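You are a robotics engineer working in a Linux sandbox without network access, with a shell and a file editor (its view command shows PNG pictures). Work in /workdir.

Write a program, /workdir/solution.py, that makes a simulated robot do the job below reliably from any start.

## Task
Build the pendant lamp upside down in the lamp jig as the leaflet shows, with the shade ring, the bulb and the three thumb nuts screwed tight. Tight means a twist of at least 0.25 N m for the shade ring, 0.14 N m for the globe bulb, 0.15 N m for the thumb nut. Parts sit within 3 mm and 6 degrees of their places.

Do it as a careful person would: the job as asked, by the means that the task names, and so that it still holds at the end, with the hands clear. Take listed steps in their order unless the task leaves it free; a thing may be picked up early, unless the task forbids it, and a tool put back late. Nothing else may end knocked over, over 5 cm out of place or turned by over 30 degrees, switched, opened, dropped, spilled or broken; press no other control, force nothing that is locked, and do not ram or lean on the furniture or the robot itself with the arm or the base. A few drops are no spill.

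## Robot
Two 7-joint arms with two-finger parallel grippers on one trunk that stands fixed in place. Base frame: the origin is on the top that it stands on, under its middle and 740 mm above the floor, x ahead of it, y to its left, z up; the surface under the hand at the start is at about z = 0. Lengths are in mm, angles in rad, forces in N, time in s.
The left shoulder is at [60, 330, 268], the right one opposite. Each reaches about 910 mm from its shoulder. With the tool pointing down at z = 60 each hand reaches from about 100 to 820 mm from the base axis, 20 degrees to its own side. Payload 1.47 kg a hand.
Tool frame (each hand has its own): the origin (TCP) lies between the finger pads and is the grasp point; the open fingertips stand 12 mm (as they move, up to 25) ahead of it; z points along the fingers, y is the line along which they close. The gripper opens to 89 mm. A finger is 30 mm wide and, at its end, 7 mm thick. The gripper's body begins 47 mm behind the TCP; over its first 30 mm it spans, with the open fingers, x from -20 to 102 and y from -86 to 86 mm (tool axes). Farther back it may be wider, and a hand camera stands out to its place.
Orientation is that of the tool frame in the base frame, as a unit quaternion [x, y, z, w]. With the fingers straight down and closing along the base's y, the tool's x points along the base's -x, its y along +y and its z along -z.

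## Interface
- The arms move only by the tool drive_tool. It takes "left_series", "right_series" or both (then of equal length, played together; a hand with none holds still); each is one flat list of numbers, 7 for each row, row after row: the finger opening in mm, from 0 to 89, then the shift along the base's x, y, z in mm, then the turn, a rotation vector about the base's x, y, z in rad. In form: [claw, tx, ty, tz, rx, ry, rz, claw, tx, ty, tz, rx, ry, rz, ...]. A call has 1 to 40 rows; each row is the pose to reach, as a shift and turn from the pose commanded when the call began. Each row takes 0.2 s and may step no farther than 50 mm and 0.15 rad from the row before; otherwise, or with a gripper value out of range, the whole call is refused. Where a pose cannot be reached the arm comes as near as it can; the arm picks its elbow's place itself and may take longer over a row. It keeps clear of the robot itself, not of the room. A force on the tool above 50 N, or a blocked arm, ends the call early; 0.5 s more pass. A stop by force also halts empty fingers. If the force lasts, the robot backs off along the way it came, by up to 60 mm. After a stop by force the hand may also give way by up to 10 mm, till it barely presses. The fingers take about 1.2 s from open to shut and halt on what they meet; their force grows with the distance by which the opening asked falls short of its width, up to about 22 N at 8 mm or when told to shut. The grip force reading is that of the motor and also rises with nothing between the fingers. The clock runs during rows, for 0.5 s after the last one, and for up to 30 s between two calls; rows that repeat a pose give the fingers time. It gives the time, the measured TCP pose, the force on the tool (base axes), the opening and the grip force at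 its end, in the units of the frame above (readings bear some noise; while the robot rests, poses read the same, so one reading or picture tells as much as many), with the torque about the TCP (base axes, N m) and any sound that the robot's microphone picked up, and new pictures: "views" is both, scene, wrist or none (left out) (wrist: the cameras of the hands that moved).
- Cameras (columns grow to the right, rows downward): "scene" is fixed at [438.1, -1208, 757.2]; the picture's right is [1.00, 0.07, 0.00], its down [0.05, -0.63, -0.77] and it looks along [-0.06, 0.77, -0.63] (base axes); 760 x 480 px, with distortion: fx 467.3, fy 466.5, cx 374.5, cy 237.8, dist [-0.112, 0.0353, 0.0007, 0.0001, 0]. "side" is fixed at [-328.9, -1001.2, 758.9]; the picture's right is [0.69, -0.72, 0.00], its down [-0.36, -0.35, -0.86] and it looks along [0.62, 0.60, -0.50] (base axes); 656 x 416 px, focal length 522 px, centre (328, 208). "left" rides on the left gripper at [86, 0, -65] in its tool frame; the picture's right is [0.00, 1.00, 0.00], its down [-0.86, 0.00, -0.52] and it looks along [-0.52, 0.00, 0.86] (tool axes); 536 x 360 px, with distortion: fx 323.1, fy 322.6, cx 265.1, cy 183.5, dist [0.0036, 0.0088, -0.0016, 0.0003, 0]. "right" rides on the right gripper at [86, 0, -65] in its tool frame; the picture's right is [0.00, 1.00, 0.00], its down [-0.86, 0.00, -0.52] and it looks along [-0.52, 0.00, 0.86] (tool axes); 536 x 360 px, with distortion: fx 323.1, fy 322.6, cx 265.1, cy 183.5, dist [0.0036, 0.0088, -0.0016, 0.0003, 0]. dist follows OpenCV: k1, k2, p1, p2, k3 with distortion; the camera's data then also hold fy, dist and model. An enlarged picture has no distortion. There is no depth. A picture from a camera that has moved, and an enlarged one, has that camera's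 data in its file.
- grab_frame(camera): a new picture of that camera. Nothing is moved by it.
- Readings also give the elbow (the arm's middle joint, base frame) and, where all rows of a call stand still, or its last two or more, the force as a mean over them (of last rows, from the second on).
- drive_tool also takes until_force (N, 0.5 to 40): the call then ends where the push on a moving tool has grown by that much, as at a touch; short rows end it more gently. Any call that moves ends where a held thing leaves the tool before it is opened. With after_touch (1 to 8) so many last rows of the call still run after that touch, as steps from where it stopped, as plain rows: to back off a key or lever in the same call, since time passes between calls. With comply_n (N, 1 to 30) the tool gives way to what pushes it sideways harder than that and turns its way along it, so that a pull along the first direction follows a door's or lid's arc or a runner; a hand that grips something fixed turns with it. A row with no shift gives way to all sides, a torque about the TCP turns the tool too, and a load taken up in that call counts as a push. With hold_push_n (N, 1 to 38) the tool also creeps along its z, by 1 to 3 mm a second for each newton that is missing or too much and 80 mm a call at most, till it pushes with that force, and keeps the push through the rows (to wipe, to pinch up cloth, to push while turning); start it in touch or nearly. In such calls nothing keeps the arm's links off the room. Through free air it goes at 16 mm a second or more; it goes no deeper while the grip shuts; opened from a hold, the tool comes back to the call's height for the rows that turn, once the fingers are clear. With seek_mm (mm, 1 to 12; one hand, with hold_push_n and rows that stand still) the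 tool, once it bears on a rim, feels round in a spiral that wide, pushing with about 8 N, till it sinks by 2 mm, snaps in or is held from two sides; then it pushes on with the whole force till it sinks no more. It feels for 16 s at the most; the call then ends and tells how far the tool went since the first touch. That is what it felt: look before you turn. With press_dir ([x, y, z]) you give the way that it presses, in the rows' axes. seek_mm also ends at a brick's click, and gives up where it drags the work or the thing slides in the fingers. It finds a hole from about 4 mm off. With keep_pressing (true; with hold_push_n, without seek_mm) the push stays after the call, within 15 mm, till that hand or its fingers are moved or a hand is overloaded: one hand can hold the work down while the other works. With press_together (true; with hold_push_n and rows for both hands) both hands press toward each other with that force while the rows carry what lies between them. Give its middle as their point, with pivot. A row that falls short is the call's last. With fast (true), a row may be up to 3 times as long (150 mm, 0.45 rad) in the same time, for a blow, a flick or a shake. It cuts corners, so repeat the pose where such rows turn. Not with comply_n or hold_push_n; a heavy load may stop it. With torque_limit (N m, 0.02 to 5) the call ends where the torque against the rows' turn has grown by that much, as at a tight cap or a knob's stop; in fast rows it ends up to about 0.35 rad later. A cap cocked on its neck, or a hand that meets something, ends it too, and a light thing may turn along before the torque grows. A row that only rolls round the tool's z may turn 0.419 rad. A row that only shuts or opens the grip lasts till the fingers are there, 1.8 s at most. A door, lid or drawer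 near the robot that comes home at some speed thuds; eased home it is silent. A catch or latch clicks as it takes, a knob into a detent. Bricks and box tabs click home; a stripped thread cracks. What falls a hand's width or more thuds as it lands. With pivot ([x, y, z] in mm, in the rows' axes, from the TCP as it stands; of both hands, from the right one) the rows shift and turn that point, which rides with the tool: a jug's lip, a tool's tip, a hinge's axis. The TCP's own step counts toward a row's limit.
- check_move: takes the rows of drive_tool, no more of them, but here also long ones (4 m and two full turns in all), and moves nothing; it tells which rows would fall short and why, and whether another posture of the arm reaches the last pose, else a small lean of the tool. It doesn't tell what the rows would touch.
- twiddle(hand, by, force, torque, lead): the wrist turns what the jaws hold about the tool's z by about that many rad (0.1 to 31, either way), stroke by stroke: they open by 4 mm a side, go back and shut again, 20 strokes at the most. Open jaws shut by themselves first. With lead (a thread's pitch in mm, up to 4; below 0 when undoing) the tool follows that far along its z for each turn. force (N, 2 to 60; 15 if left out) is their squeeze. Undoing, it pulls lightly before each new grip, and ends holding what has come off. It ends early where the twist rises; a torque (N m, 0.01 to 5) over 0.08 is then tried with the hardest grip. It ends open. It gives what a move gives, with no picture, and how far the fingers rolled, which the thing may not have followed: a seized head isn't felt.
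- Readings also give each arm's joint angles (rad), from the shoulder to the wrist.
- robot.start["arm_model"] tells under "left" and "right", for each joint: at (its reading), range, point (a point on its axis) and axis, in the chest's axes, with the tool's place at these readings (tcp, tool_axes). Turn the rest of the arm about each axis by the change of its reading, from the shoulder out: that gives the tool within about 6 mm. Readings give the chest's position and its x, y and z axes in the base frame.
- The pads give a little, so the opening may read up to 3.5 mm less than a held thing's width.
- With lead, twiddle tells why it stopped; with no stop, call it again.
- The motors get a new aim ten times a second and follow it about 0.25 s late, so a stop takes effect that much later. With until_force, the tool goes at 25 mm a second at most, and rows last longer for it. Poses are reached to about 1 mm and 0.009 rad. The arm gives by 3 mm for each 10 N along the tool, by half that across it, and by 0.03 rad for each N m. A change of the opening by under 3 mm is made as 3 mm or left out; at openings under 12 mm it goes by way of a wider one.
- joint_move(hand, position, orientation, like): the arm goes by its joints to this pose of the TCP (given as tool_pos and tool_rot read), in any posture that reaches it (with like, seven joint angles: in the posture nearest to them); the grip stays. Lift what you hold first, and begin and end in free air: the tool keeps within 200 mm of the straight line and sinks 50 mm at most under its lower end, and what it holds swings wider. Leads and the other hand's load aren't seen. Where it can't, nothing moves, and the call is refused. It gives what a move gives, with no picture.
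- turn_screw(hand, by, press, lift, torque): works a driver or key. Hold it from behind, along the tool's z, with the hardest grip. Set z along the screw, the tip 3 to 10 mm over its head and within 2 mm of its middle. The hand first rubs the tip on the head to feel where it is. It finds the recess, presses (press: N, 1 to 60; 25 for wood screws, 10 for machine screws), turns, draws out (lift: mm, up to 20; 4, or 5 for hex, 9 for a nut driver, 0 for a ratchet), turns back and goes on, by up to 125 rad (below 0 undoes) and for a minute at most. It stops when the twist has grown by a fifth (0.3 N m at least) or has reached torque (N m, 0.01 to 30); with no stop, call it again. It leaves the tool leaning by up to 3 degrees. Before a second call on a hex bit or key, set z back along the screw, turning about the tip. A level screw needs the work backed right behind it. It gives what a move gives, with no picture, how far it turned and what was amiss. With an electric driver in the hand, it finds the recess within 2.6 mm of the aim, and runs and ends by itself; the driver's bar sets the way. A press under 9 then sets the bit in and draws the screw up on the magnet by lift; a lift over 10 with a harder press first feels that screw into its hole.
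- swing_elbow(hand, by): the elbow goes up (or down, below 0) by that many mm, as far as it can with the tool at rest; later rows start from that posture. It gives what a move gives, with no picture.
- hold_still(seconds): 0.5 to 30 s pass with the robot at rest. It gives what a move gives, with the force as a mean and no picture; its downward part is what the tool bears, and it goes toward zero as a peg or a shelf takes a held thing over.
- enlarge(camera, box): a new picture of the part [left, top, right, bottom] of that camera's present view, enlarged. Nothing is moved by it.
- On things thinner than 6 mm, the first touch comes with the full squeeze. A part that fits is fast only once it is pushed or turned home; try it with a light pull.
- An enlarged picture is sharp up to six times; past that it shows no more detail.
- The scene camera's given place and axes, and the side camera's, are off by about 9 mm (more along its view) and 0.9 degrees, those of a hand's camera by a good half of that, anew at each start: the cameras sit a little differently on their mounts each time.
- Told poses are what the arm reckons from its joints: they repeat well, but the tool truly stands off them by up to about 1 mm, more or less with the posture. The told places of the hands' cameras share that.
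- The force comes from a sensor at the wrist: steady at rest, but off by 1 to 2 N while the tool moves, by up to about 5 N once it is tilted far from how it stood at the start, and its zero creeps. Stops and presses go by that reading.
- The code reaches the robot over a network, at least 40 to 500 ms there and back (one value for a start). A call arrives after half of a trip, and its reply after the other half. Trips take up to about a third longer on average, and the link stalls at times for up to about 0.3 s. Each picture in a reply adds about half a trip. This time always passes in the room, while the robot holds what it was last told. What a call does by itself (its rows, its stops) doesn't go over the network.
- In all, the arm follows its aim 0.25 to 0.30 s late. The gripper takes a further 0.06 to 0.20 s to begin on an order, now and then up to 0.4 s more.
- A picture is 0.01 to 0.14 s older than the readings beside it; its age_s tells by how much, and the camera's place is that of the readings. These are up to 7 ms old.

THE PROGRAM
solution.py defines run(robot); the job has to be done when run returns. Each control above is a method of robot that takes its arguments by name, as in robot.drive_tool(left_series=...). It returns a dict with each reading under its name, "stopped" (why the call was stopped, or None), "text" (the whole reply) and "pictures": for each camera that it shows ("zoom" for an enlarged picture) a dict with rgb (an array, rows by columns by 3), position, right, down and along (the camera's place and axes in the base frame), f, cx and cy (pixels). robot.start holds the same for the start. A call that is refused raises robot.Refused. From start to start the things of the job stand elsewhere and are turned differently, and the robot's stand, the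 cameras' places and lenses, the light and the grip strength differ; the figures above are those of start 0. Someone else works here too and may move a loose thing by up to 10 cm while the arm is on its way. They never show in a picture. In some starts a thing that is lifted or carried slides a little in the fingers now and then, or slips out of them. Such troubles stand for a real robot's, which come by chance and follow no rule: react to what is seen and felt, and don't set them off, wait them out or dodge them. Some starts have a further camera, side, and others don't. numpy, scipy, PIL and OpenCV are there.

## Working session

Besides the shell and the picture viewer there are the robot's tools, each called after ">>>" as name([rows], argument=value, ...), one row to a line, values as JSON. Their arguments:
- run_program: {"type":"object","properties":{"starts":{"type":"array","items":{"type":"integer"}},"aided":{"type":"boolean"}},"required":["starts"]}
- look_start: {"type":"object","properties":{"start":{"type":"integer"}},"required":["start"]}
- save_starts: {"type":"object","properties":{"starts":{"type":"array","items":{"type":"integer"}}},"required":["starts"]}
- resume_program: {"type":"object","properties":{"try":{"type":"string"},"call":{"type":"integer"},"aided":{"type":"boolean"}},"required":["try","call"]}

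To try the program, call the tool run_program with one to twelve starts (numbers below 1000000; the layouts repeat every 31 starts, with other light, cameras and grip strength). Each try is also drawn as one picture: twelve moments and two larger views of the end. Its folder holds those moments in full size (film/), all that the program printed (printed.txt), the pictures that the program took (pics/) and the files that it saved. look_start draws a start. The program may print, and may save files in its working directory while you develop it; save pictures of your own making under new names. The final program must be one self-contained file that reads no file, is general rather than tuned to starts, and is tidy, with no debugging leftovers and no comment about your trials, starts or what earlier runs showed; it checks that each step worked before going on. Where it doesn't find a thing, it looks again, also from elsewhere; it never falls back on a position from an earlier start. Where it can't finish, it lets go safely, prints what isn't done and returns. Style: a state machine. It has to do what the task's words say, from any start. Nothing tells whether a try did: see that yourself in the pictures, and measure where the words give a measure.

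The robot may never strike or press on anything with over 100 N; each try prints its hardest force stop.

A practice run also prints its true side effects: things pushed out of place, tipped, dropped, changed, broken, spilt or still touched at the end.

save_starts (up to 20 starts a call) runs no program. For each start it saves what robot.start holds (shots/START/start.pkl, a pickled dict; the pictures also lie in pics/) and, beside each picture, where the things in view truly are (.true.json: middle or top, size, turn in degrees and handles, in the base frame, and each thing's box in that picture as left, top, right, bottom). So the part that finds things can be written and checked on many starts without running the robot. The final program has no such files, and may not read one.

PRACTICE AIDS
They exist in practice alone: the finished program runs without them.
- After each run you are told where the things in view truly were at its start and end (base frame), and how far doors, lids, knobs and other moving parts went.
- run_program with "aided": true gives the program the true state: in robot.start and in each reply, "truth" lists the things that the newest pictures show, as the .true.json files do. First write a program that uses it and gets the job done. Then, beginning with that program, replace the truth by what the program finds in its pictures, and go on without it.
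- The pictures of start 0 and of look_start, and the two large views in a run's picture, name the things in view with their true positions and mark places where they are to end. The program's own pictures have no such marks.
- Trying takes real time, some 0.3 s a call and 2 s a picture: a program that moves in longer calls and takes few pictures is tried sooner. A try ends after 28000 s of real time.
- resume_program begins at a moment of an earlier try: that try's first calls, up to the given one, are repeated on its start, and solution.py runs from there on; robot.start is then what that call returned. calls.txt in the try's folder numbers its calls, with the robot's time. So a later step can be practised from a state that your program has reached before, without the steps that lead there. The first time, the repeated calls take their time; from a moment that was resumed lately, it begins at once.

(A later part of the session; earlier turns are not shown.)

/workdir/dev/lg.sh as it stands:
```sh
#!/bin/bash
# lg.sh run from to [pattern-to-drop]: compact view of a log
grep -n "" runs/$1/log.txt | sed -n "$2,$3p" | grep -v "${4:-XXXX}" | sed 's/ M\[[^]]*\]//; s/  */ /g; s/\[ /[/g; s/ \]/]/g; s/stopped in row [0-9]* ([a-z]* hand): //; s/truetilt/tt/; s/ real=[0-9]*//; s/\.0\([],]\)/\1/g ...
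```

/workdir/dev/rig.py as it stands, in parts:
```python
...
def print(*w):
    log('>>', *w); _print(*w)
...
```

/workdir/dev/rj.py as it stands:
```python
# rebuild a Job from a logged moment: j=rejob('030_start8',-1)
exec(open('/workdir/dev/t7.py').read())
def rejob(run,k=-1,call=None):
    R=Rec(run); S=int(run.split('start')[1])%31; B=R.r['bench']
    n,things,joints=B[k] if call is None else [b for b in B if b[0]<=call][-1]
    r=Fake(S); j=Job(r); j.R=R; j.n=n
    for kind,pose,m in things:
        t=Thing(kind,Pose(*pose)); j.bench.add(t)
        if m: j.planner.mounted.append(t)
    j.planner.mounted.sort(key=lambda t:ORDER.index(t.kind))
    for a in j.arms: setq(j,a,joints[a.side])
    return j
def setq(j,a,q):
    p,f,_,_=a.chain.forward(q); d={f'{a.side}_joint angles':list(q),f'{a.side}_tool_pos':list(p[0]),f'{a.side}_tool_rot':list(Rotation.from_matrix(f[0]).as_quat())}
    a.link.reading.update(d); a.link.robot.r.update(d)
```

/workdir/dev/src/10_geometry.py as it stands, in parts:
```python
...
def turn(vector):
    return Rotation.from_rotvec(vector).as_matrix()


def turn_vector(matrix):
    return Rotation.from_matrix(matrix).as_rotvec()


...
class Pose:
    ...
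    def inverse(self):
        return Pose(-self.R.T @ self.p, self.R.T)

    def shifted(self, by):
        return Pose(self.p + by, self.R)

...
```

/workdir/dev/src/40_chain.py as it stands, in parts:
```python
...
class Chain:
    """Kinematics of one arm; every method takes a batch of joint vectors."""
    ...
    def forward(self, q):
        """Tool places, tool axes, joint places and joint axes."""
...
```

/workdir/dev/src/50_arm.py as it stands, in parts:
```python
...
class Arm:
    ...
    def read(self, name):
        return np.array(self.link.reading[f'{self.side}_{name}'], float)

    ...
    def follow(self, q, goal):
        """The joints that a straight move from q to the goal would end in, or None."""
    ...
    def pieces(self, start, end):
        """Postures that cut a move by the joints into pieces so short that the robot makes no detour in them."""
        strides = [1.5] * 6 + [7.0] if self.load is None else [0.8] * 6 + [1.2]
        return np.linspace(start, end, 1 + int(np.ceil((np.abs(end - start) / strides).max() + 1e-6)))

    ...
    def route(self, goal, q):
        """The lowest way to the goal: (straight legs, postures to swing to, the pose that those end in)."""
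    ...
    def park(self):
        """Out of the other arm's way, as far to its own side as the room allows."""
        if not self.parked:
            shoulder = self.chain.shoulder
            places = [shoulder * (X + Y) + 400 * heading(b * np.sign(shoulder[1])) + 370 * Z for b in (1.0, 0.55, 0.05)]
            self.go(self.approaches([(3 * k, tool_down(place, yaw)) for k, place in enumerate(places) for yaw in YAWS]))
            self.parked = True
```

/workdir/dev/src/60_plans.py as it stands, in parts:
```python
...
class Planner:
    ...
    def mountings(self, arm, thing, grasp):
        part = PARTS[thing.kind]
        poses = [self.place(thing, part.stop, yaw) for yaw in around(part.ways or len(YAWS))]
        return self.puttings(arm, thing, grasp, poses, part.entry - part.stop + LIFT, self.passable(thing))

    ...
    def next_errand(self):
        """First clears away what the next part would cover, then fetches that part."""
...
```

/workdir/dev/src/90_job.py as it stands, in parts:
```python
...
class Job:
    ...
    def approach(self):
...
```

```bash
cd /workdir/dev; cat fake.py; cat > c4.py <<'E'
exec(open('/workdir/dev/rj.py').read())
j=rejob('034_start1',call=416); e=j.planner.next_errand(); a=e.arm; print(e.approach.goal.p,e.approach.goal.axis,e.approach.joints,e.approach.cost)
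q=a.follow(e.approach.joints,e.approach.goal.shifted(40*Z)); setq(j,a,q); 
g=e.approach.goal.inverse()*e.thing.pose; a.load,a.grasp=e.thing,g; a.opening=37; a.link.reading['right_finger_gap']=46; j.left.park(); 
for m in islice(j.planner.mountings(a,e.thing,g),8):
    r=a.route(m.hover,m.joints); legs,stops,over=r
    q0=a.follow(q,legs[-1]); print('cost',round(m.cost,1),legs[-1].p,q0,'->',stops, m.goal.axis)
    P=a.pieces(q0,stops[0]); pl,fr,_,_=a.chain.forward(P); print('   ',pl.round(0).tolist(), fr[:,:,2].round(2).tolist())
E
python3 c4.py
```

```text
# kinematic stand-in for the robot (planning checks only)
class FakeRefused(Exception): pass
class Fake:
    Refused=FakeRefused
    def __init__(s,start):
        s.start=pickle.load(open(f'/workdir/shots/{start}/start.pkl','rb')); s.r=dict(s.start)
        chest=Pose(s.r['chest position'],np.array(s.r['chest axes']).T)
        s.ch={h:Chain(s.r['arm_model'][h],chest) for h in('left','right')}; s.q={h:np.array(s.r[h+'_joint angles']) for h in s.ch}; s.t=0; s.watch=None
        for h in s.ch: s.put(h,s.q[h])
    def put(s,h,q):
        s.q[h]=q; p,R,_,_=s.ch[h].forward(q)
        s.r[h+'_tool_pos']=p[0].round(1).tolist(); s.r[h+'_tool_rot']=Rotation.from_matrix(R[0]).as_quat().tolist(); s.r[h+'_joint angles']=q.tolist()
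    def reply(s,dt): s.t+=dt; return dict(s.r,time=round(s.t,1),stopped=None,text='')
    def joint_move(s,hand,position,orientation,like):
        q,ok=s.ch[hand].solve(np.array([like]),np.array(position),Rotation.from_quat(orientation).as_matrix(),list(range(7)))
        if not ok[0]: raise FakeRefused('ik')
        dt=np.abs(q[0]-s.q[hand]).max()/0.8+0.7; s.put(hand,q[0]); return s.reply(dt)
    def drive_tool(s,left_series=None,right_series=None,**kw):
        for h,ser in(('left',left_series),('right',right_series)):
            if ser is None: continue
            p,R,_,_=s.ch[h].forward(s.q[h]); rows=np.reshape(ser,(-1,7))
            for row in rows:
                q,ok=s.ch[h].solve(s.q[h][None],p[0]+row[1:4],turn(row[4:])@R[0],list(range(7)))
                if not ok[0]: print('FAKE: falls short',h,p[0]+row[1:4])
                s.put(h,q[0]); s.r[h+'_finger_gap']=min(row[0],88.8)
        return s.reply(0.2*len(rows)+0.5)
    def twiddle(s,**kw): return s.reply(5)
[ 516.73 -488.71   31.19] [ 0.84  0.01 -0.54] [-1.34  0.58  0.5   2.84 -0.66 -0.97 -0.41] 2.179795227808994
cost 0.3 [ 516.73 -488.71  266.19] [-1.73 -0.13  0.92  2.49 -1.41 -0.74  0.92] -> [array([ 0.66, -0.02,  0.  ,  1.91, -0.21,  1.55, -0.59])] [-0.1  -0.34 -0.93]
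    [[517.0, -489.0, 266.0], [621.0, -450.0, 295.0], [598.0, -306.0, 281.0], [405.0, -125.0, 273.0]] [[0.84, 0.01, -0.54], [0.73, -0.29, -0.61], [0.43, -0.35, -0.83], [-0.1, -0.34, -0.93]]
cost 0.3 [ 516.73 -488.71  266.19] [-1.73 -0.13  0.92  2.49 -1.41 -0.74  0.92] -> [array([ 0.62,  0.03,  0.  ,  1.86, -0.14,  1.6 , -0.38])] [-0.19 -0.31 -0.93]
    [[517.0, -489.0, 266.0], [623.0, -464.0, 298.0], [601.0, -320.0, 278.0], [406.0, -126.0, 273.0]] [[0.84, 0.01, -0.54], [0.73, -0.31, -0.61], [0.38, -0.34, -0.86], [-0.19, -0.31, -0.93]]
cost 0.3 [ 516.73 -488.71  266.19] [-1.73 -0.13  0.92  2.49 -1.41 -0.74  0.92] -> [array([ 0.69, -0.07,  0.01,  1.98, -0.27,  1.48, -0.79])] [-0.01 -0.36 -0.93]
    [[517.0, -489.0, 266.0], [602.0, -458.0, 287.0], [624.0, -374.0, 293.0], [561.0, -247.0, 278.0], [404.0, -125.0, 273.0]] [[0.84, 0.01, -0.54], [0.78, -0.22, -0.58], [0.63, -0.33, -0.7], [0.37, -0.34, -0.87], [-0.01, -0.36, -0.93]]
cost 0.3 [ 516.73 -488.71  266.19] [-1.73 -0.13  0.92  2.49 -1.41 -0.74  0.92] -> [array([ 0.41, -0.02,  0.25,  1.91, -0.21,  1.55, -0.59])] [-0.1  -0.34 -0.93]
    [[517.0, -489.0, 266.0], [621.0, -450.0, 292.0], [598.0, -306.0, 280.0], [405.0, -125.0, 273.0]] [[0.84, 0.01, -0.54], [0.73, -0.3, -0.62], [0.42, -0.36, -0.83], [-0.1, -0.34, -0.93]]
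cost 0.3 [ 516.73 -488.71  266.19] [-1.73 -0.13  0.92  2.49 -1.41 -0.74  0.92] -> [array([ 0.37,  0.03,  0.25,  1.86, -0.15,  1.6 , -0.38])] [-0.19 -0.31 -0.93]
    [[517.0, -489.0, 266.0], [624.0, -463.0, 295.0], [601.0, -319.0, 277.0], [406.0, -126.0, 273.0]] [[0.84, 0.01, -0.54], [0.72, -0.31, -0.62], [0.38, -0.35, -0.86], [-0.19, -0.31, -0.93]]
cost 0.3 [ 516.73 -488.71  266.19] [-1.73 -0.13  0.92  2.49 -1.41 -0.74  0.92] -> [array([ 0.44, -0.07,  0.25,  1.98, -0.26,  1.48, -0.81])] [-0.01 -0.36 -0.93]
    [[517.0, -489.0, 266.0], [617.0, -438.0, 289.0], [592.0, -294.0, 282.0], [404.0, -125.0, 273.0]] [[0.84, 0.01, -0.54], [0.74, -0.28, -0.61], [0.47, -0.35, -0.81], [-0.01, -0.36, -0.93]]
cost 0.3 [ 516.73 -488.71  251.19] [-1.73 -0.08  0.94  2.53 -1.33 -0.72  0.81] -> [array([ 0.72, -0.28,  0.01,  2.28, -0.4 ,  1.16, -1.44])] [ 0.25 -0.26 -0.93]
    [[517.0, -489.0, 251.0], [580.0, -428.0, 249.0], [590.0, -334.0, 261.0], [532.0, -223.0, 264.0], [402.0, -126.0, 258.0]] [[0.84, 0.01, -0.54], [0.76, -0.15, -0.63], [0.67, -0.25, -0.7], [0.51, -0.26, -0.82], [0.25, -0.26, -0.93]]
cost 0.3 [ 516.73 -488.71  266.19] [-1.73 -0.13  0.92  2.49 -1.41 -0.74  0.92] -> [array([ 0.57,  0.05,  0.  ,  1.82, -0.07,  1.63, -0.18])] [-0.26 -0.25 -0.93]
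    [[517.0, -489.0, 266.0], [624.0, -476.0, 300.0], [602.0, -334.0, 275.0], [407.0, -126.0, 273.0]] [[0.84, 0.01, -0.54], [0.72, -0.33, -0.62], [0.35, -0.33, -0.88], [-0.26, -0.25, -0.93]]
```

```bash
cd /workdir/dev; cat e12.py; cat mk.sh var.py smoke.py; cd ..;  grep -n "^[A-Z>]" runs/034_start12/log.txt | cut -c1-110 | awk '{printf "%s | ", $0} NR%4==0{print ""}' | sed 's/ real=[0-9]* //g'
```

```text
import pickle,time
NAMES = {'lamp socket': 'socket', 'neck sleeve': 'sleeve', 'brass collar': 'collar', 'dome shade': 'shade', 'heat washer': 'washer', 'wire guard': 'guard', 'shade ring': 'ring', 'globe bulb': 'bulb', 'thumb nut': 'nut', 'socket block': 'block', 'washer rest': 'rest', 'lamp leaflet': 'leaflet'}
def true_thing(t):
    k = NAMES[t['name']]; c = np.array(t['centre']); yaw = np.radians(t['yaw'])
    if k == 'leaflet':
        return Thing(k, upright(c * (1, 1, 0) - 96.5 * heading(yaw + np.pi / 2), yaw + np.pi / 2))
    if k in ('shade', 'guard'):
        yaw += np.pi / 2; c = c - heading(yaw) * (10 if k == 'guard' else 0); c[2] = t['size'][2] / 2 if c[2] < 50 else c[2]
    if t['tilt'] > 20:
        Rm = turn(Z * (yaw + np.pi)) @ turn(Y * np.radians(t['tilt']))
        return Thing(k, Pose(c - Rm[:, 2] * t['size'][2] / 2, Rm))
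    return Thing(k, upright(c - Z * t['size'][2] / 2, yaw))
def run(robot):
    j=Job(robot); seed=int(abs(robot.start['left_tool_pos'][0])*10); rnd=np.random.default_rng(seed); t0=time.time()
    for t in robot.start['truth']:
        if t['name'] in NAMES: j.bench.add(true_thing(t))
    j.bench.add(Thing('jig',upright((405,-130,0),np.pi/2)))
    if not j.bench.one('leaflet'): j.bench.add(Thing('leaflet',upright((560,-150,0))))
    D=[]; ok=0; kind=['bulb','socket','ring'][seed%3]
    for kind in (kind,'ring','collar','sleeve'):
        t=j.bench.one(kind)
        if not t or (kind=='socket' and t.pose.tilt>0.3): continue
        tk=[(a,*x) for a in j.arms for x in islice(j.planner.takings(a,t,grasps(t,False)),1)]
        if not tk: continue
        a,ap,op=min(tk,key=lambda x:x[1].cost); j.errand=Errand(a,t,op,ap); a.other.park(); a.set_opening(op)
        try:
            if not a.travel(ap): continue
            j.goal=ap.goal; j.grip(); break
        except Trouble as e: print(e); a.let_go(op); j.bench.things.remove(t)
    sg=1 if a.side=='left' else -1; print(kind,a.gap); a.shift(120*Z)
    while ok<40 and len(D)<260 and time.time()-t0<1000:
        p=np.array([rnd.uniform(170,480),sg*rnd.uniform(-150,450),rnd.uniform(90,380)])
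        sl=0 if rnd.random()<0.25 else np.radians(rnd.choice([21,27,42,58,rnd.uniform(10,65)]))
        R=turn(Z*rnd.uniform(0,7))@turn(Y*sl)@tool_down((0,0,0),0 if rnd.random()<0.7 and sl else rnd.uniform(0,7)).R
        if sl and R[2,0]<-0.3 and rnd.random()<0.8: R=R@turn(Z*np.pi)
        g=Pose(p,R); ps=a.postures(g)
        if not ps: continue
        q1=ps[rnd.integers(min(5,len(ps)))][1]; q1=a.follow(q1,g)
        if q1 is None or q1[1]<-0.95: continue
        q0=a.joints; sh=np.linspace(0,1,int(4+np.abs(q1-q0).max()/0.04))[:,None]; q=q0+(q1-q0)*sh; pl,fr,_,_=a.chain.forward(q)
        dev=np.linalg.norm(pl-pl[0]-(pl[-1]-pl[0])*sh,axis=1).max(); sink=pl[[0,-1],2].min()-pl[:,2].min()
        if dev>230 or sink>65 or (dev<60 and sink<5 and rnd.random()<0.6): continue
        room,free=a.clearances(q)
        if room.min()<30 or free.min()<min(10,free[0]-3,max(free[-1]-3,0)): continue
        p0=a.pose.p; st=a.swing_to(g,q1); ok+=not st
        D.append(dict(side=a.side,q0=q0,q1=q1,p0=p0,goal=(g.p,g.R),st=st,q=a.joints,other=a.other.joints,gap=a.gap,kind=kind,holds=a.holds(),time=a.link.reading['time'],text=a.link.reading['text'][:400] if not st else ''))
        pickle.dump((D,robot.start['arm_model'],robot.start['chest position'],robot.start['chest axes']),open('jm.pkl','wb'))
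        if st and not st.startswith('refused'): print(st); break
    print(a.side,ok,len(D))
#!/bin/bash
# mk.sh [extra.py] : program + logging rig (+ extra) -> solution.py ; mk.sh final : program alone
cd /workdir/dev
if [ "$1" = final ]; then cat src/*.py > ../solution.py; else cat src/*.py rig.py $@ > ../solution.py; fi
python3 -m py_compile ../solution.py
MOST_TROUBLES = 8; MOST_ERRANDS = 40
import os,pickle,sys
os.makedirs('/tmp/smoke',exist_ok=True); os.chdir('/tmp/smoke')
exec(open('/workdir/solution.py').read()); exec(open('/workdir/dev/fake.py').read())
SV=pickle.load(open('/workdir/runs/027_start0/survey.pkl','rb'))
class S(Fake):
    k=0
    def grab_frame(s,camera):
        c=[x for x in SV if x[0]==camera]; s.c=getattr(s,'c',{}); i=s.c.get(camera,0); s.c[camera]=i+1
        if i>len(c)+2: raise SystemExit('enough')
        side,d,p,g=c[i%len(c)]
        s.r[camera+'_tool_pos']=list(p)
        return dict(s.reply(0.3),pictures={camera:d},truth=[])
run(S(0))
1:SURVEY t=0 | 24:PLAN t=51.3 | 25:APPROACH t=51.3right socket spot=None | 30:GRIP t=82.0 | 
36:ALIGN t=92.2 | 47:INSERT t=98.2 | 60:CHECK t=113.7 | 65:PLAN t=115.7 | 
66:APPROACH t=115.7left sleeve spot=None | 71:GRIP t=126.0 | 77:ALIGN t=136.1 | 84:INSERT t=139.7 | 
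99:CHECK t=160.7 | 103:PLAN t=160.7 | 104:APPROACH t=160.7left collar spot=None | 109:GRIP t=166.8 | 
115:ALIGN t=177.5 | 123:INSERT t=181.7 | 137:CHECK t=198.6 | 141:PLAN t=198.6 | 
142:APPROACH t=198.6left washer spot=[280.  131.6   0. ] | 146:GRIP t=204.2 | 152:SET_ASIDE t=214.3 | 161:PLAN t=227.3 | 
162:APPROACH t=227.3left ring spot=[ 180.  -148.4    0. ] | 169:GRIP t=237.2 | 175:SET_ASIDE t=247.6 | 187:PLAN t=266.4 | 
188:APPROACH t=266.4left bulb spot=[ 311.  -340.4   12.1] | 192:GRIP t=270.4 | 198:SET_ASIDE t=280.3 | 214:PLAN t=304.4 | 
215:APPROACH t=304.4left shade spot=None | 221:GRIP t=313.3 | 227:ALIGN t=324.4 | 235:INSERT t=333.8 | 
249:CHECK t=353.5 | 254:PLAN t=355.5 | 255:APPROACH t=355.5right washer spot=None | 262:GRIP t=366.9 | 
268:ALIGN t=377.3 | 277:INSERT t=383.4 | 289:CHECK t=396.8 | 293:PLAN t=396.8 | 
294:APPROACH t=396.8left ring spot=None | 299:PLAN t=404.4 | 300:APPROACH t=404.4left ring spot=None | 304:GRIP t=409.4 | 
310:ALIGN t=420.3 | 319:INSERT t=425.8 | 332:CHECK t=439.5 | 336:SCREW t=439.5 | 
344:CHECK t=523.1 | 348:SCREW t=523.1 | 355:CHECK t=544.2 | 359:PLAN t=544.2 | 
360:APPROACH t=544.2left bulb spot=[ 311.  -340.4   12.1] | 365:GRIP t=549.9 | 371:SET_ASIDE t=560.3 | 384:PLAN t=584.7 | 
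385:APPROACH t=584.7left bulb spot=None | 387:PLAN t=586.4 | 388:APPROACH t=586.4left bulb spot=[ 278.7 -263.9   12.1] | 391:GRIP t=595.8 | 
397:SET_ASIDE t=605.6 | 417:PLAN t=636.7 | 418:APPROACH t=636.7left bulb spot=[ 278.7 -263.9   12.1] | 422:GRIP t=639.5 | 
428:SET_ASIDE t=649.6 | 451:PLAN t=693.0 | 452:APPROACH t=693.0right nut spot=[ 360.  -368.4    0. ] | 458:GRIP t=702.9 | 
464:SET_ASIDE t=712.7 | 473:PLAN t=725.5 | 474:APPROACH t=725.5right nut spot=[ 360.  -368.4    0. ] | 478:GRIP t=728.7 | 
484:SET_ASIDE t=738.8 | 493:PLAN t=751.4 | 494:APPROACH t=751.4right nut spot=[ 360.  -368.4    0. ] | 498:GRIP t=754.7 | 
504:SET_ASIDE t=765.2 | 513:PLAN t=778.0 | 514:APPROACH t=778.0right nut spot=[ 360.  -368.4    0. ] | 518:GRIP t=781.3 | 
524:SET_ASIDE t=791.9 | 533:PLAN t=804.8 | 534:FINISH t=804.8 | 536:>> Not done: bulb, guard, nut, nut, nut. | 
```

```bash
cd /workdir; W=170 dev/lg.sh 034_start12 188 214 driveF; W=170 dev/lg.sh 034_start12 359 452 driveF
```

```text
188:APPROACH t=266.4 left bulb spot=[311. -340.4 12.1]
189: #152 268.7 drive l p[179.3,-148,103] F[-0.5,0.1,-0.3] g63.7 
190: #153 270.4 joint l p[285.6,-253.2,113.4] F[-0.1,0.5,0] g63.7 
191: sight@154 150 [(0.66, 164)] moved [-1.6 0.7 0.5] bulb [283.7 -194.1 10.9] tilt 78.2 ERR [-0.2 0.8 -0.5] tt 79 
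192:GRIP t=270.4 
193: #155 271.6 drive l p[283.5,-253.7,104.8] F[-0.1,0.2,-0.3] g63.7 
196: #158 278.4 drive l p[283.9,-252.9,34.2] F[0.1,0.1,-0.1] g46.0 
197: #159 280.3 drive l p[283.4,-252.9,74.5] F[-0.3,0.6,-0.4] g46.0 
198:SET_ASIDE t=280.3 
199: #160 282.5 drive l p[283.6,-253,269.9] F[-0.3,-0.1,-0.6] g46.0 
200: #161 284.7 joint l p[273.8,-278.3,269.7] F[-0.3,0.1,-0.1] g46.0 
201: REFUSED joint_move left [269.8 -298. 269.6] refused: it found no way there; nothing moved
202: #162 286.1 drive l p[273.6,-278,284.2] F[-0.4,0.1,-0.5] g46.0 
203: REFUSED joint_move left [269.8 -298. 284.6] refused: it found no way there; nothing moved
204: #163 287.4 drive l p[273.1,-277.9,314.9] F[-0.5,0.1,-0.4] g46.0 
205: #164 289.1 joint l p[269.9,-319.3,238.8] F[-0.7,-0.2,-0.2] g46.0 
206: #165 290.6 drive l p[270,-319,90.8] F[-0.5,0.1,0.1] g46.0 
207: #166 291.5 drive l p[269.6,-318.5,86.8] F[-0.4,0.2,-0.3] g46.0 
211: #170 302.8 drive l p[269.6,-319,32.6] F[-0.1,-0.1,0] g57.7 
212: #171 304.4 drive l p[268.5,-319.6,112.5] F[-0.3,0.2,0] g57.7 
213: sight@172 100 [(0.63, 166)] moved [-0.5 0.1 -0.6] bulb [310.4 -276.6 10.8] tilt 78.1 ERR [-0.2 1. -0.5] tt 79 
214:PLAN t=304.4 
359:PLAN t=544.2 
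360:APPROACH t=544.2 left bulb spot=[311. -340.4 12.1]
361: #270 546.2 drive l p[404.5,-128.6,205.3] F[-0.6,-0.4,0.1] g64.0 
362: #271 548.5 joint l p[269.8,-318.6,218.5] F[-0.4,-0.4,-0.3] g64.0 
363: #272 549.9 drive l p[268.9,-319.1,115.6] F[-0.2,0.2,0.7] g64.0 
364: sight@273 150 [(0.7, 163)] moved [0.3 -0.9 1.] bulb [310.9 -277.7 11.8] tilt 78.1 ERR [0.1 0.1 0.5] tt 79 
365:GRIP t=549.9 
366: #274 551.1 drive l p[270.1,-318.9,105.7] F[-0.5,-0.2,0.5] g64.0 
369: #277 558.4 drive l p[269.5,-319,35.5] F[-0.5,-0.1,0.2] g46.0 
370: #278 560.3 drive l p[269.2,-319.3,75.4] F[-0.5,-0.3,0] g46.0 
371:SET_ASIDE t=560.3 
372: #279 563.1 drive l p[269.3,-319,240.7] F[-0.8,-0.5,-0.1] g46.0 
373: #280 565.0 drive l p[269.8,-310.9,265.5] F[-0.3,-0.3,0] g46.0 left hand out of reach, approached as far as the arm can: row 6 (row 6: the arm would meet the other ar
374: #281 565.9 drive l p[269.9,-309.6,257.1] F[-0.6,-0.1,-0.1] g46.0 left hand out of reach, approached as far as the arm can: row 1 (row 1: the arm would meet the other
375: #282 567.9 joint l p[270,-298.3,239.2] F[-0.9,-0.4,-0.3] g46.0 
376: #283 570.2 drive l p[269.7,-298.3,91.2] F[-0.5,-0.2,-0.1] g46.0 
377: #284 571.1 drive l p[269.7,-298,87.7] F[-0.4,-0.2,-0.1] g46.0 
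381: #288 583.2 drive l p[269.9,-298.3,35.5] F[-0.9,-0.2,0.4] g57.7 
382: #289 584.7 drive l p[269.7,-296.9,114.5] F[-0.4,-0.1,0.3] g57.7 
383: sight@290 100 [(0.66, 164)] moved [0.1 0. -0.3] bulb [310.9 -340.5 11.4] tilt 78.5 ERR [0.4 2.2 -0.2] tt 79 
384:PLAN t=584.7 
385:APPROACH t=584.7 left bulb spot=None
386: #291 586.4 drive l p[269.7,-297.1,114.4] F[-0.3,-0.3,0.3] g63.7 
387:PLAN t=586.4 
388:APPROACH t=586.4 left bulb spot=[278.7 -263.9 12.1]
389: #292 595.8 joint l p[270.5,-298,114.2] F[-0.4,-0.3,0.2] g63.7 
390: sight@293 150 [(0.68, 162)] moved [-0.6 -0.2 -0.2] bulb [310.2 -340.7 11.] tilt 78.3 ERR [-0.2 2. -0.4] tt 79 
391:GRIP t=595.8 
392: #294 597.0 drive l p[269.3,-298.3,104.4] F[-0.4,0,0.3] g63.7 
395: #297 603.7 drive l p[269.2,-298.6,34.3] F[-0.4,0.2,0.3] g46.0 
396: #298 605.6 drive l p[269.4,-298.9,74.6] F[-0.3,-0.2,0] g46.0 
397:SET_ASIDE t=605.6 
398: #299 609.2 drive l p[269.2,-299,284.7] F[-0.4,-0.4,-0.2] g46.0 
399: #300 610.8 drive l p[271.3,-302.4,273] F[-0.2,-0.2,0.2] g46.0 left hand out of reach, approached as far as the arm can: row 4 (row 4: the arm would meet the other ar
400: #301 611.7 drive l p[271.3,-302.3,273] F[-0.4,-0.3,-0.1] g46.0 left hand out of reach, approached as far as the arm can: row 1 (row 1: the arm would meet the other a
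401: #302 613.0 drive l p[271.3,-302.3,273] F[-0.1,-0.2,0.3] g46.0 left hand out of reach, approached as far as the arm can: row 1 (row 1: the arm would meet the other ar
402: #303 613.9 drive l p[271.3,-302.3,273] F[-0.5,-0.4,-0.1] g46.0 left hand out of reach, approached as far as the arm can: row 1 (row 1: the arm would meet the other a
403: #304 615.2 drive l p[271.3,-302.3,273] F[-0.1,-0.5,0] g46.0 left hand out of reach, approached as far as the arm can: row 1 (row 1: the arm would meet the other arm;
404: #305 616.1 drive l p[271.3,-302.3,273] F[-0.5,-0.2,0] g46.0 left hand out of reach, approached as far as the arm can: row 1 (row 1: the arm would meet the other arm;
405: #306 617.3 drive l p[271.3,-302.3,273] F[-0.3,-0.4,0] g46.0 left hand out of reach, approached as far as the arm can: row 1 (row 1: the arm would meet the other arm;
406: #307 618.2 drive l p[271.3,-302.3,273] F[-0.4,-0.3,0.1] g46.0 left hand out of reach, approached as far as the arm can: row 1 (row 1: the arm would meet the other ar
407: #308 620.2 joint l p[270.2,-297.8,104.8] F[-0.2,-0.4,0.6] g46.0 
408: #309 621.2 drive l p[269.1,-298.3,89.4] F[-0.4,-0.4,0.5] g46.0 
409: #310 622.1 drive l p[269.1,-298,85.4] F[-0.1,0.1,0.1] g46.0 
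414: #315 635.2 drive l p[269.7,-297.6,34.2] F[0.1,-0.1,0.3] g57.7 
415: #316 636.7 drive l p[269.4,-296.5,114.5] F[-0.4,-0.2,0.4] g57.7 
416: sight@317 100 [(0.67, 164)] moved [-0.2 0.5 -0.4] bulb [310.9 -339.6 11.1] tilt 78.2 ERR [0.1 1.7 -0.4] tt 79 
417:PLAN t=636.7 
418:APPROACH t=636.7 left bulb spot=[278.7 -263.9 12.1]
419: #318 638.5 drive l p[269.4,-296.7,114.3] F[-0.4,-0.3,0.6] g63.7 
420: #319 639.5 joint l p[269.4,-297.7,114.7] F[-0.1,-0.1,0.2] g63.7 
421: sight@320 150 [(0.67, 164)] moved [-0.1 -0.1 0.3] bulb [310.9 -339.6 11.3] tilt 78.1 ERR [-0. 1.6 -0.1] tt 79 
422:GRIP t=639.5 
423: #321 640.8 drive l p[269.7,-298.1,104.3] F[-0.5,-0.4,0.1] g63.7 
426: #324 647.7 drive l p[269.8,-297.7,34.4] F[-0.5,-0.3,0.8] g46.0 
427: #325 649.6 drive l p[269.7,-297.8,74.6] F[-0.5,0,-0.3] g46.0 
428:SET_ASIDE t=649.6 
429: #326 653.3 drive l p[269.4,-297.7,284.7] F[0,-0.4,0] g46.0 
430: #327 654.8 drive l p[271.4,-301.3,272.8] F[-0.8,-0.1,0] g46.0 left hand out of reach, approached as far as the arm can: row 4 (row 4: the arm would meet the other ar
431: #328 655.8 drive l p[271.3,-301.3,272.7] F[-0.5,-0.2,-0.1] g46.0 left hand out of reach, approached as far as the arm can: row 1 (row 1: the arm would meet the other
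432: #329 657.1 drive l p[271.3,-301.3,272.7] F[-0.4,-0.2,0] g46.0 left hand out of reach, approached as far as the arm can: row 1 (row 1: the arm would meet the other ar
433: #330 658.1 drive l p[271.3,-301.3,272.7] F[-0.6,0.1,-0.3] g46.0 left hand out of reach, approached as far as the arm can: row 1 (row 1: the arm would meet the other 
434: #331 661.1 joint l p[388.1,-207.1,311.4] F[-0.4,-0.2,0] g46.0 
435: #332 663.1 joint l p[473.5,-79.6,340.8] F[-0.9,-0.1,-0.3] g46.0 
436: #333 665.1 joint l p[514.5,65.9,356.8] F[-0.6,-0.1,0] g46.0 
437: #334 667.1 joint l p[507.8,209.2,360.8] F[-0.8,-0.2,0.1] g46.0 
438: #335 669.3 joint l p[459.7,330.4,349.2] F[-0.4,-0.1,-0.1] g46.0 
439: #336 671.4 joint l p[517.6,162.6,355.3] F[-0.4,0,0] g46.0 
440: #337 673.3 joint l p[498.7,-33.1,337.8] F[-0.5,-0.1,-0.1] g46.0 
441: #338 675.2 joint l p[405.6,-204.5,299.8] F[-0.6,-0.3,0.2] g46.0 
442: #339 677.2 joint l p[270.1,-318.9,239.7] F[-0.9,-0.4,0.1] g46.0 
443: #340 678.8 drive l p[270,-318.6,88.6] F[-0.3,-0.3,0.6] g46.0 
444: #341 680.5 drive l p[269.4,-318.6,86.4] F[-0.5,-0.2,0.6] g46.0 
448: #345 691.4 drive l p[269.8,-319.3,32.5] F[-0.2,-0.4,0.7] g57.7 
449: #346 693.0 drive l p[268.5,-320,113.2] F[-0.5,-0.2,0.2] g57.7 
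450: sight@347 100 [(0.68, 162)] moved [0.3 0.1 -0.7] bulb [311.6 -276.8 11.2] tilt 78.7 ERR [-0.4 1. -0.6] tt 79 
451:PLAN t=693.0 
452:APPROACH t=693.0 right nut spot=[360. -368.4 0.]
```

```bash
cd /workdir; grep -H "^>>" runs/03[04]_*/log.txt | grep -v "does not go on\|finds no way\|lamp is built" | sed 's/runs.//; s/.log.txt:>>//' | cut -c1-110; for d in runs/034_*; do echo -n "$(basename $d) "; grep -c "would meet" $d/log.txt; done | tr '\n' ' '
```

```text
030_start0 GRIP: the fingers have missed the collar
030_start0 ALIGN: stopped in row 5 (left hand): the held thing left the tool; the commanded pose is now the me
030_start0 Not done: bulb, guard, nut, nut, nut.
030_start10 ALIGN: the ring does not show in the grip
030_start10 ALIGN: the ring does not show in the grip
030_start10 ALIGN: the ring does not show in the grip
030_start10 ALIGN: the ring does not show in the grip
030_start10 ALIGN: the ring does not show in the grip
030_start10 ALIGN: the ring does not show in the grip
030_start10 ALIGN: the ring does not show in the grip
030_start10 ALIGN: the ring does not show in the grip
030_start10 Not done: ring, bulb, guard, nut, nut, nut.
030_start13 ALIGN: the socket does not show in the grip
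030_start13 ALIGN: the bulb does not show in the grip
030_start13 SET_ASIDE: the bulb does not get down to the table
030_start13 SET_ASIDE: the bulb does not get down to the table
030_start13 SET_ASIDE: the bulb does not get down to the table
030_start13 SET_ASIDE: the bulb does not get down to the table
030_start13 SET_ASIDE: the bulb does not get down to the table
030_start13 SET_ASIDE: the bulb does not get down to the table
030_start13 Not done: bulb, guard, nut, nut, nut.
030_start15 INSERT: the washer has slid in the grip
030_start15 INSERT: the ring has slid in the grip
030_start15 ALIGN: the ring has slid in the grip
030_start15 ALIGN: the bulb does not show in the grip
030_start15 Not done: bulb, guard, nut, nut, nut.
030_start17 GRIP: the fingers have missed the sleeve
030_start17 INSERT: the ring has slid in the grip
030_start17 ALIGN: the ring has slid in the grip
030_start17 The guard stands too high.
030_start17 The guard stands too high.
030_start17 The guard stands too high.
030_start17 The guard stands too high.
030_start17 The guard stands too high.
030_start17 The guard stands too high.
030_start17 The guard stands too high.
030_start17 GRIP: stopped in row 5 (right hand): the held thing left the tool; the commanded pose is now the m
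030_start17 Looking for the guard.
030_start17 Not done: guard, nut, nut, nut.
030_start19 GRIP: the fingers do not get to the socket
030_start19 GRIP: the fingers do not get to the socket
030_start19 GRIP: the fingers have missed the sleeve
030_start19 INSERT: the collar has slid in the grip
030_start19 ALIGN: the collar has slid in the grip
030_start19 The guard stands too high.
030_start19 The guard stands too high.
030_start19 The guard stands too high.
030_start19 The guard stands too high.
030_start19 The guard stands too high.
030_start19 The guard stands too high.
030_start19 The guard stands too high.
030_start19 The guard stands too high.
030_start19 The guard stands too high.
030_start19 The guard stands too high.
030_start19 The guard stands too high.
030_start19 The guard stands too high.
030_start19 The guard stands too high.
030_start19 The guard stands too high.
030_start19 The guard stands too high.
030_start19 The guard stands too high.
030_start19 The guard stands too high.
030_start19 The guard stands too high.
030_start19 The guard stands too high.
030_start19 Not done: guard, nut, nut, nut.
030_start2 ALIGN: the shade has slid in the grip
030_start2 Not done: shade, washer, ring, bulb, guard, nut, nut, nut.
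030_start26 GRIP: the fingers have missed the sleeve
030_start26 GRIP: the fingers do not get to the bulb
030_start26 GRIP: the fingers do not get to the bulb
030_start26 ALIGN: the bulb does not show in the grip
030_start26 The guard stands too high.
030_start26 The guard stands too high.
030_start26 The guard stands too high.
030_start26 The guard stands too high.
030_start26 The guard stands too high.
030_start26 The guard stands too high.
030_start26 The guard stands too high.
030_start26 The guard stands too high.
030_start26 The guard stands too high.
030_start26 The guard stands too high.
030_start26 The guard stands too high.
030_start26 The guard stands too high.
030_start26 The guard stands too high.
030_start26 The guard stands too high.
030_start26 The guard stands too high.
030_start26 The guard stands too high.
030_start26 The guard stands too high.
030_start26 The guard stands too high.
030_start26 The guard stands too high.
030_start26 The guard stands too high.
030_start26 The guard stands too high.
030_start26 The guard stands too high.
030_start26 The guard stands too high.
030_start26 The guard stands too high.
030_start26 Not done: guard, nut, nut, nut.
030_start4 INSERT: the collar has slid in the grip
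030_start4 ALIGN: the collar has slid in the grip
030_start4 GRIP: the fingers do not get to the ring
030_start4 ALIGN: the bulb does not show in the grip
030_start4 ALIGN: the bulb does not show in the grip
030_start4 The guard stands too high.
030_start4 The guard stands too high.
030_start4 The guard stands too high.
030_start4 The guard stands too high.
030_start4 The guard stands too high.
030_start4 The guard stands too high.
030_start4 The guard stands too high.
030_start4 The guard stands too high.
030_start4 The guard stands too high.
030_start4 The guard stands too high.
030_start4 The guard stands too high.
030_start4 The guard stands too high.
030_start4 The guard stands too high.
030_start4 The guard stands too high.
030_start4 The guard stands too high.
030_start4 The guard stands too high.
030_start4 The guard stands too high.
030_start4 The guard stands too high.
030_start4 The guard stands too high.
030_start4 The guard stands too high.
030_start4 The guard stands too high.
030_start4 Not done: guard, nut, nut, nut.
030_start5 INSERT: the washer has slid in the grip
030_start5 ALIGN: the washer has slid in the grip
030_start5 Not done: bulb, guard, nut, nut, nut.
030_start8 GRIP: stopped in row 6 (left hand): the held thing left the tool; the commanded pose is now the mea
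030_start8 Looking for the sleeve.
030_start8 GRIP: the fingers have missed the sleeve
030_start8 The guard stands too high.
030_start8 Not done: nut, nut, nut.
030_start9 GRIP: the fingers have missed the sleeve
030_start9 The guard stands too high.
030_start9 The guard stands too high.
030_start9 The guard stands too high.
030_start9 The guard stands too high.
030_start9 The guard stands too high.
030_start9 Not done: guard, nut, nut, nut.
034_start1 ALIGN: the socket does not show in the grip
034_start1 Looking for the socket.
034_start1 ALIGN: stopped in row 4 (left hand): the held thing left the tool; the commanded pose is now the me
034_start1 Looking for the shade.
034_start1 Not done: bulb, guard, nut, nut, nut.
034_start11 GRIP: the fingers have missed the nut
034_start12 Not done: bulb, guard, nut, nut, nut.
034_start25 Not done: collar, shade, washer, ring, bulb, guard, nut, nut, nut.
034_start6 GRIP: the fingers have missed the collar
034_start1 0 034_start11 0 034_start12 14 034_start14 0 034_start16 3 034_start23 0 034_start24 0 034_start25 0 034_start3 0 034_start30 0 034_start6 0 034_start7 0 
```

```bash
cd /workdir/dev; cat > c5.py <<'E'
exec(open('/workdir/dev/dl.py').read())
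rows=[]
for f in glob.glob('/workdir/runs/03[12]_*/jm.pkl'):
    D,model,cp,ca=pickle.load(open(f,'rb'))
    for d in D:
        ch=Chain(model[d['side']],Pose(cp,np.array(ca).T)); q0,q1=d['q0'],d['q1']; q=np.linspace(q0,q1,30); pl,fr,_,_=ch.forward(q)
        sp=turn_vector(fr[-1]@fr[0].T); dev=max(np.linalg.norm(turn_vector(fr[k]@(turn(sp*k/29)@fr[0]).T)) for k in range(30))
        rows.append((bool(d['st']),np.degrees(dev),q0[5],q1[5],np.abs(q1-q0).max(),np.abs(d['q']-q1).max() if not d['st'] else -1,*d['goal'][0]))
A=np.array(rows); print(len(A))
m=(np.abs(A[:,3])<0.35); print('end near singular'); print(A[m][np.argsort(A[m][:,1])][:25])
m=(A[:,2]*A[:,3]<0); print('crossing'); print(A[m][np.argsort(A[m][:,1])][:20])
E
python3 c5.py
```

```text
866
end near singular
[[   0.      5.17    1.13    0.31    0.81    0.05  444.72  -19.72  272.85]
 [   0.      9.84    0.74    0.3     1.49    0.03  387.19 -152.83  160.31]
 [   0.     12.2     1.16    0.28    1.56    0.03  245.43    0.7   214.31]
 [   0.     21.25    1.02   -0.03    1.81    0.07  274.33  -31.17  314.35]
 [   0.     21.62    1.52    0.09    1.65    0.02  264.86 -120.18  178.06]
 [   0.     21.87    1.21    0.24    2.22    0.02  393.44   67.4   187.13]
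 [   0.     24.33    1.1     0.31    2.2     0.04  431.75 -191.85  120.58]
 [   1.     25.84    1.41    0.24    2.26   -1.    283.74   43.97  163.11]
 [   0.     26.78    1.81    0.24    1.57    0.02  193.58  102.37  258.21]
 [   0.     29.84    1.7     0.05    2.57    0.12  495.83 -156.3   370.68]
 [   0.     34.32    1.58    0.29    2.52    0.04  394.7  -176.38  208.19]
 [   0.     37.03    2.31    0.29    2.03    0.06  461.41  113.3   186.79]
 [   1.     40.43    1.54   -0.03    2.1    -1.    452.28  -34.96  307.54]
 [   0.     41.09    1.31    0.28    3.02    0.01  499.88 -158.18  189.14]
 [   0.     43.07    1.72    0.31    4.24    0.04  219.89  -52.67  222.01]
 [   0.     70.13    2.08    0.1     3.63    0.05  372.85  103.09  190.46]
 [   0.    176.43    1.34    0.1     4.3     0.04  451.43  233.17  152.34]
 [   0.    178.08    1.54    0.27    2.43    0.01  186.88   80.17  109.26]
 [   0.    179.44    1.87    0.15    5.15    0.11  351.88   84.36  167.54]]
crossing
[[   0.     21.25    1.02   -0.03    1.81    0.07  274.33  -31.17  314.35]
 [   0.     21.66    1.27   -0.42    1.69    0.04  184.35 -124.51  261.15]
 [   0.     30.46   -1.38    1.55    2.93    0.07  306.7   -89.05  231.18]
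 [   0.     32.04   -0.42    1.55    1.97    0.05  193.41  161.77  219.39]
 [   0.     40.34   -1.13    0.66    1.79    0.01  245.95   78.67  356.42]
 [   1.     40.43    1.54   -0.03    2.1    -1.    452.28  -34.96  307.54]]
```

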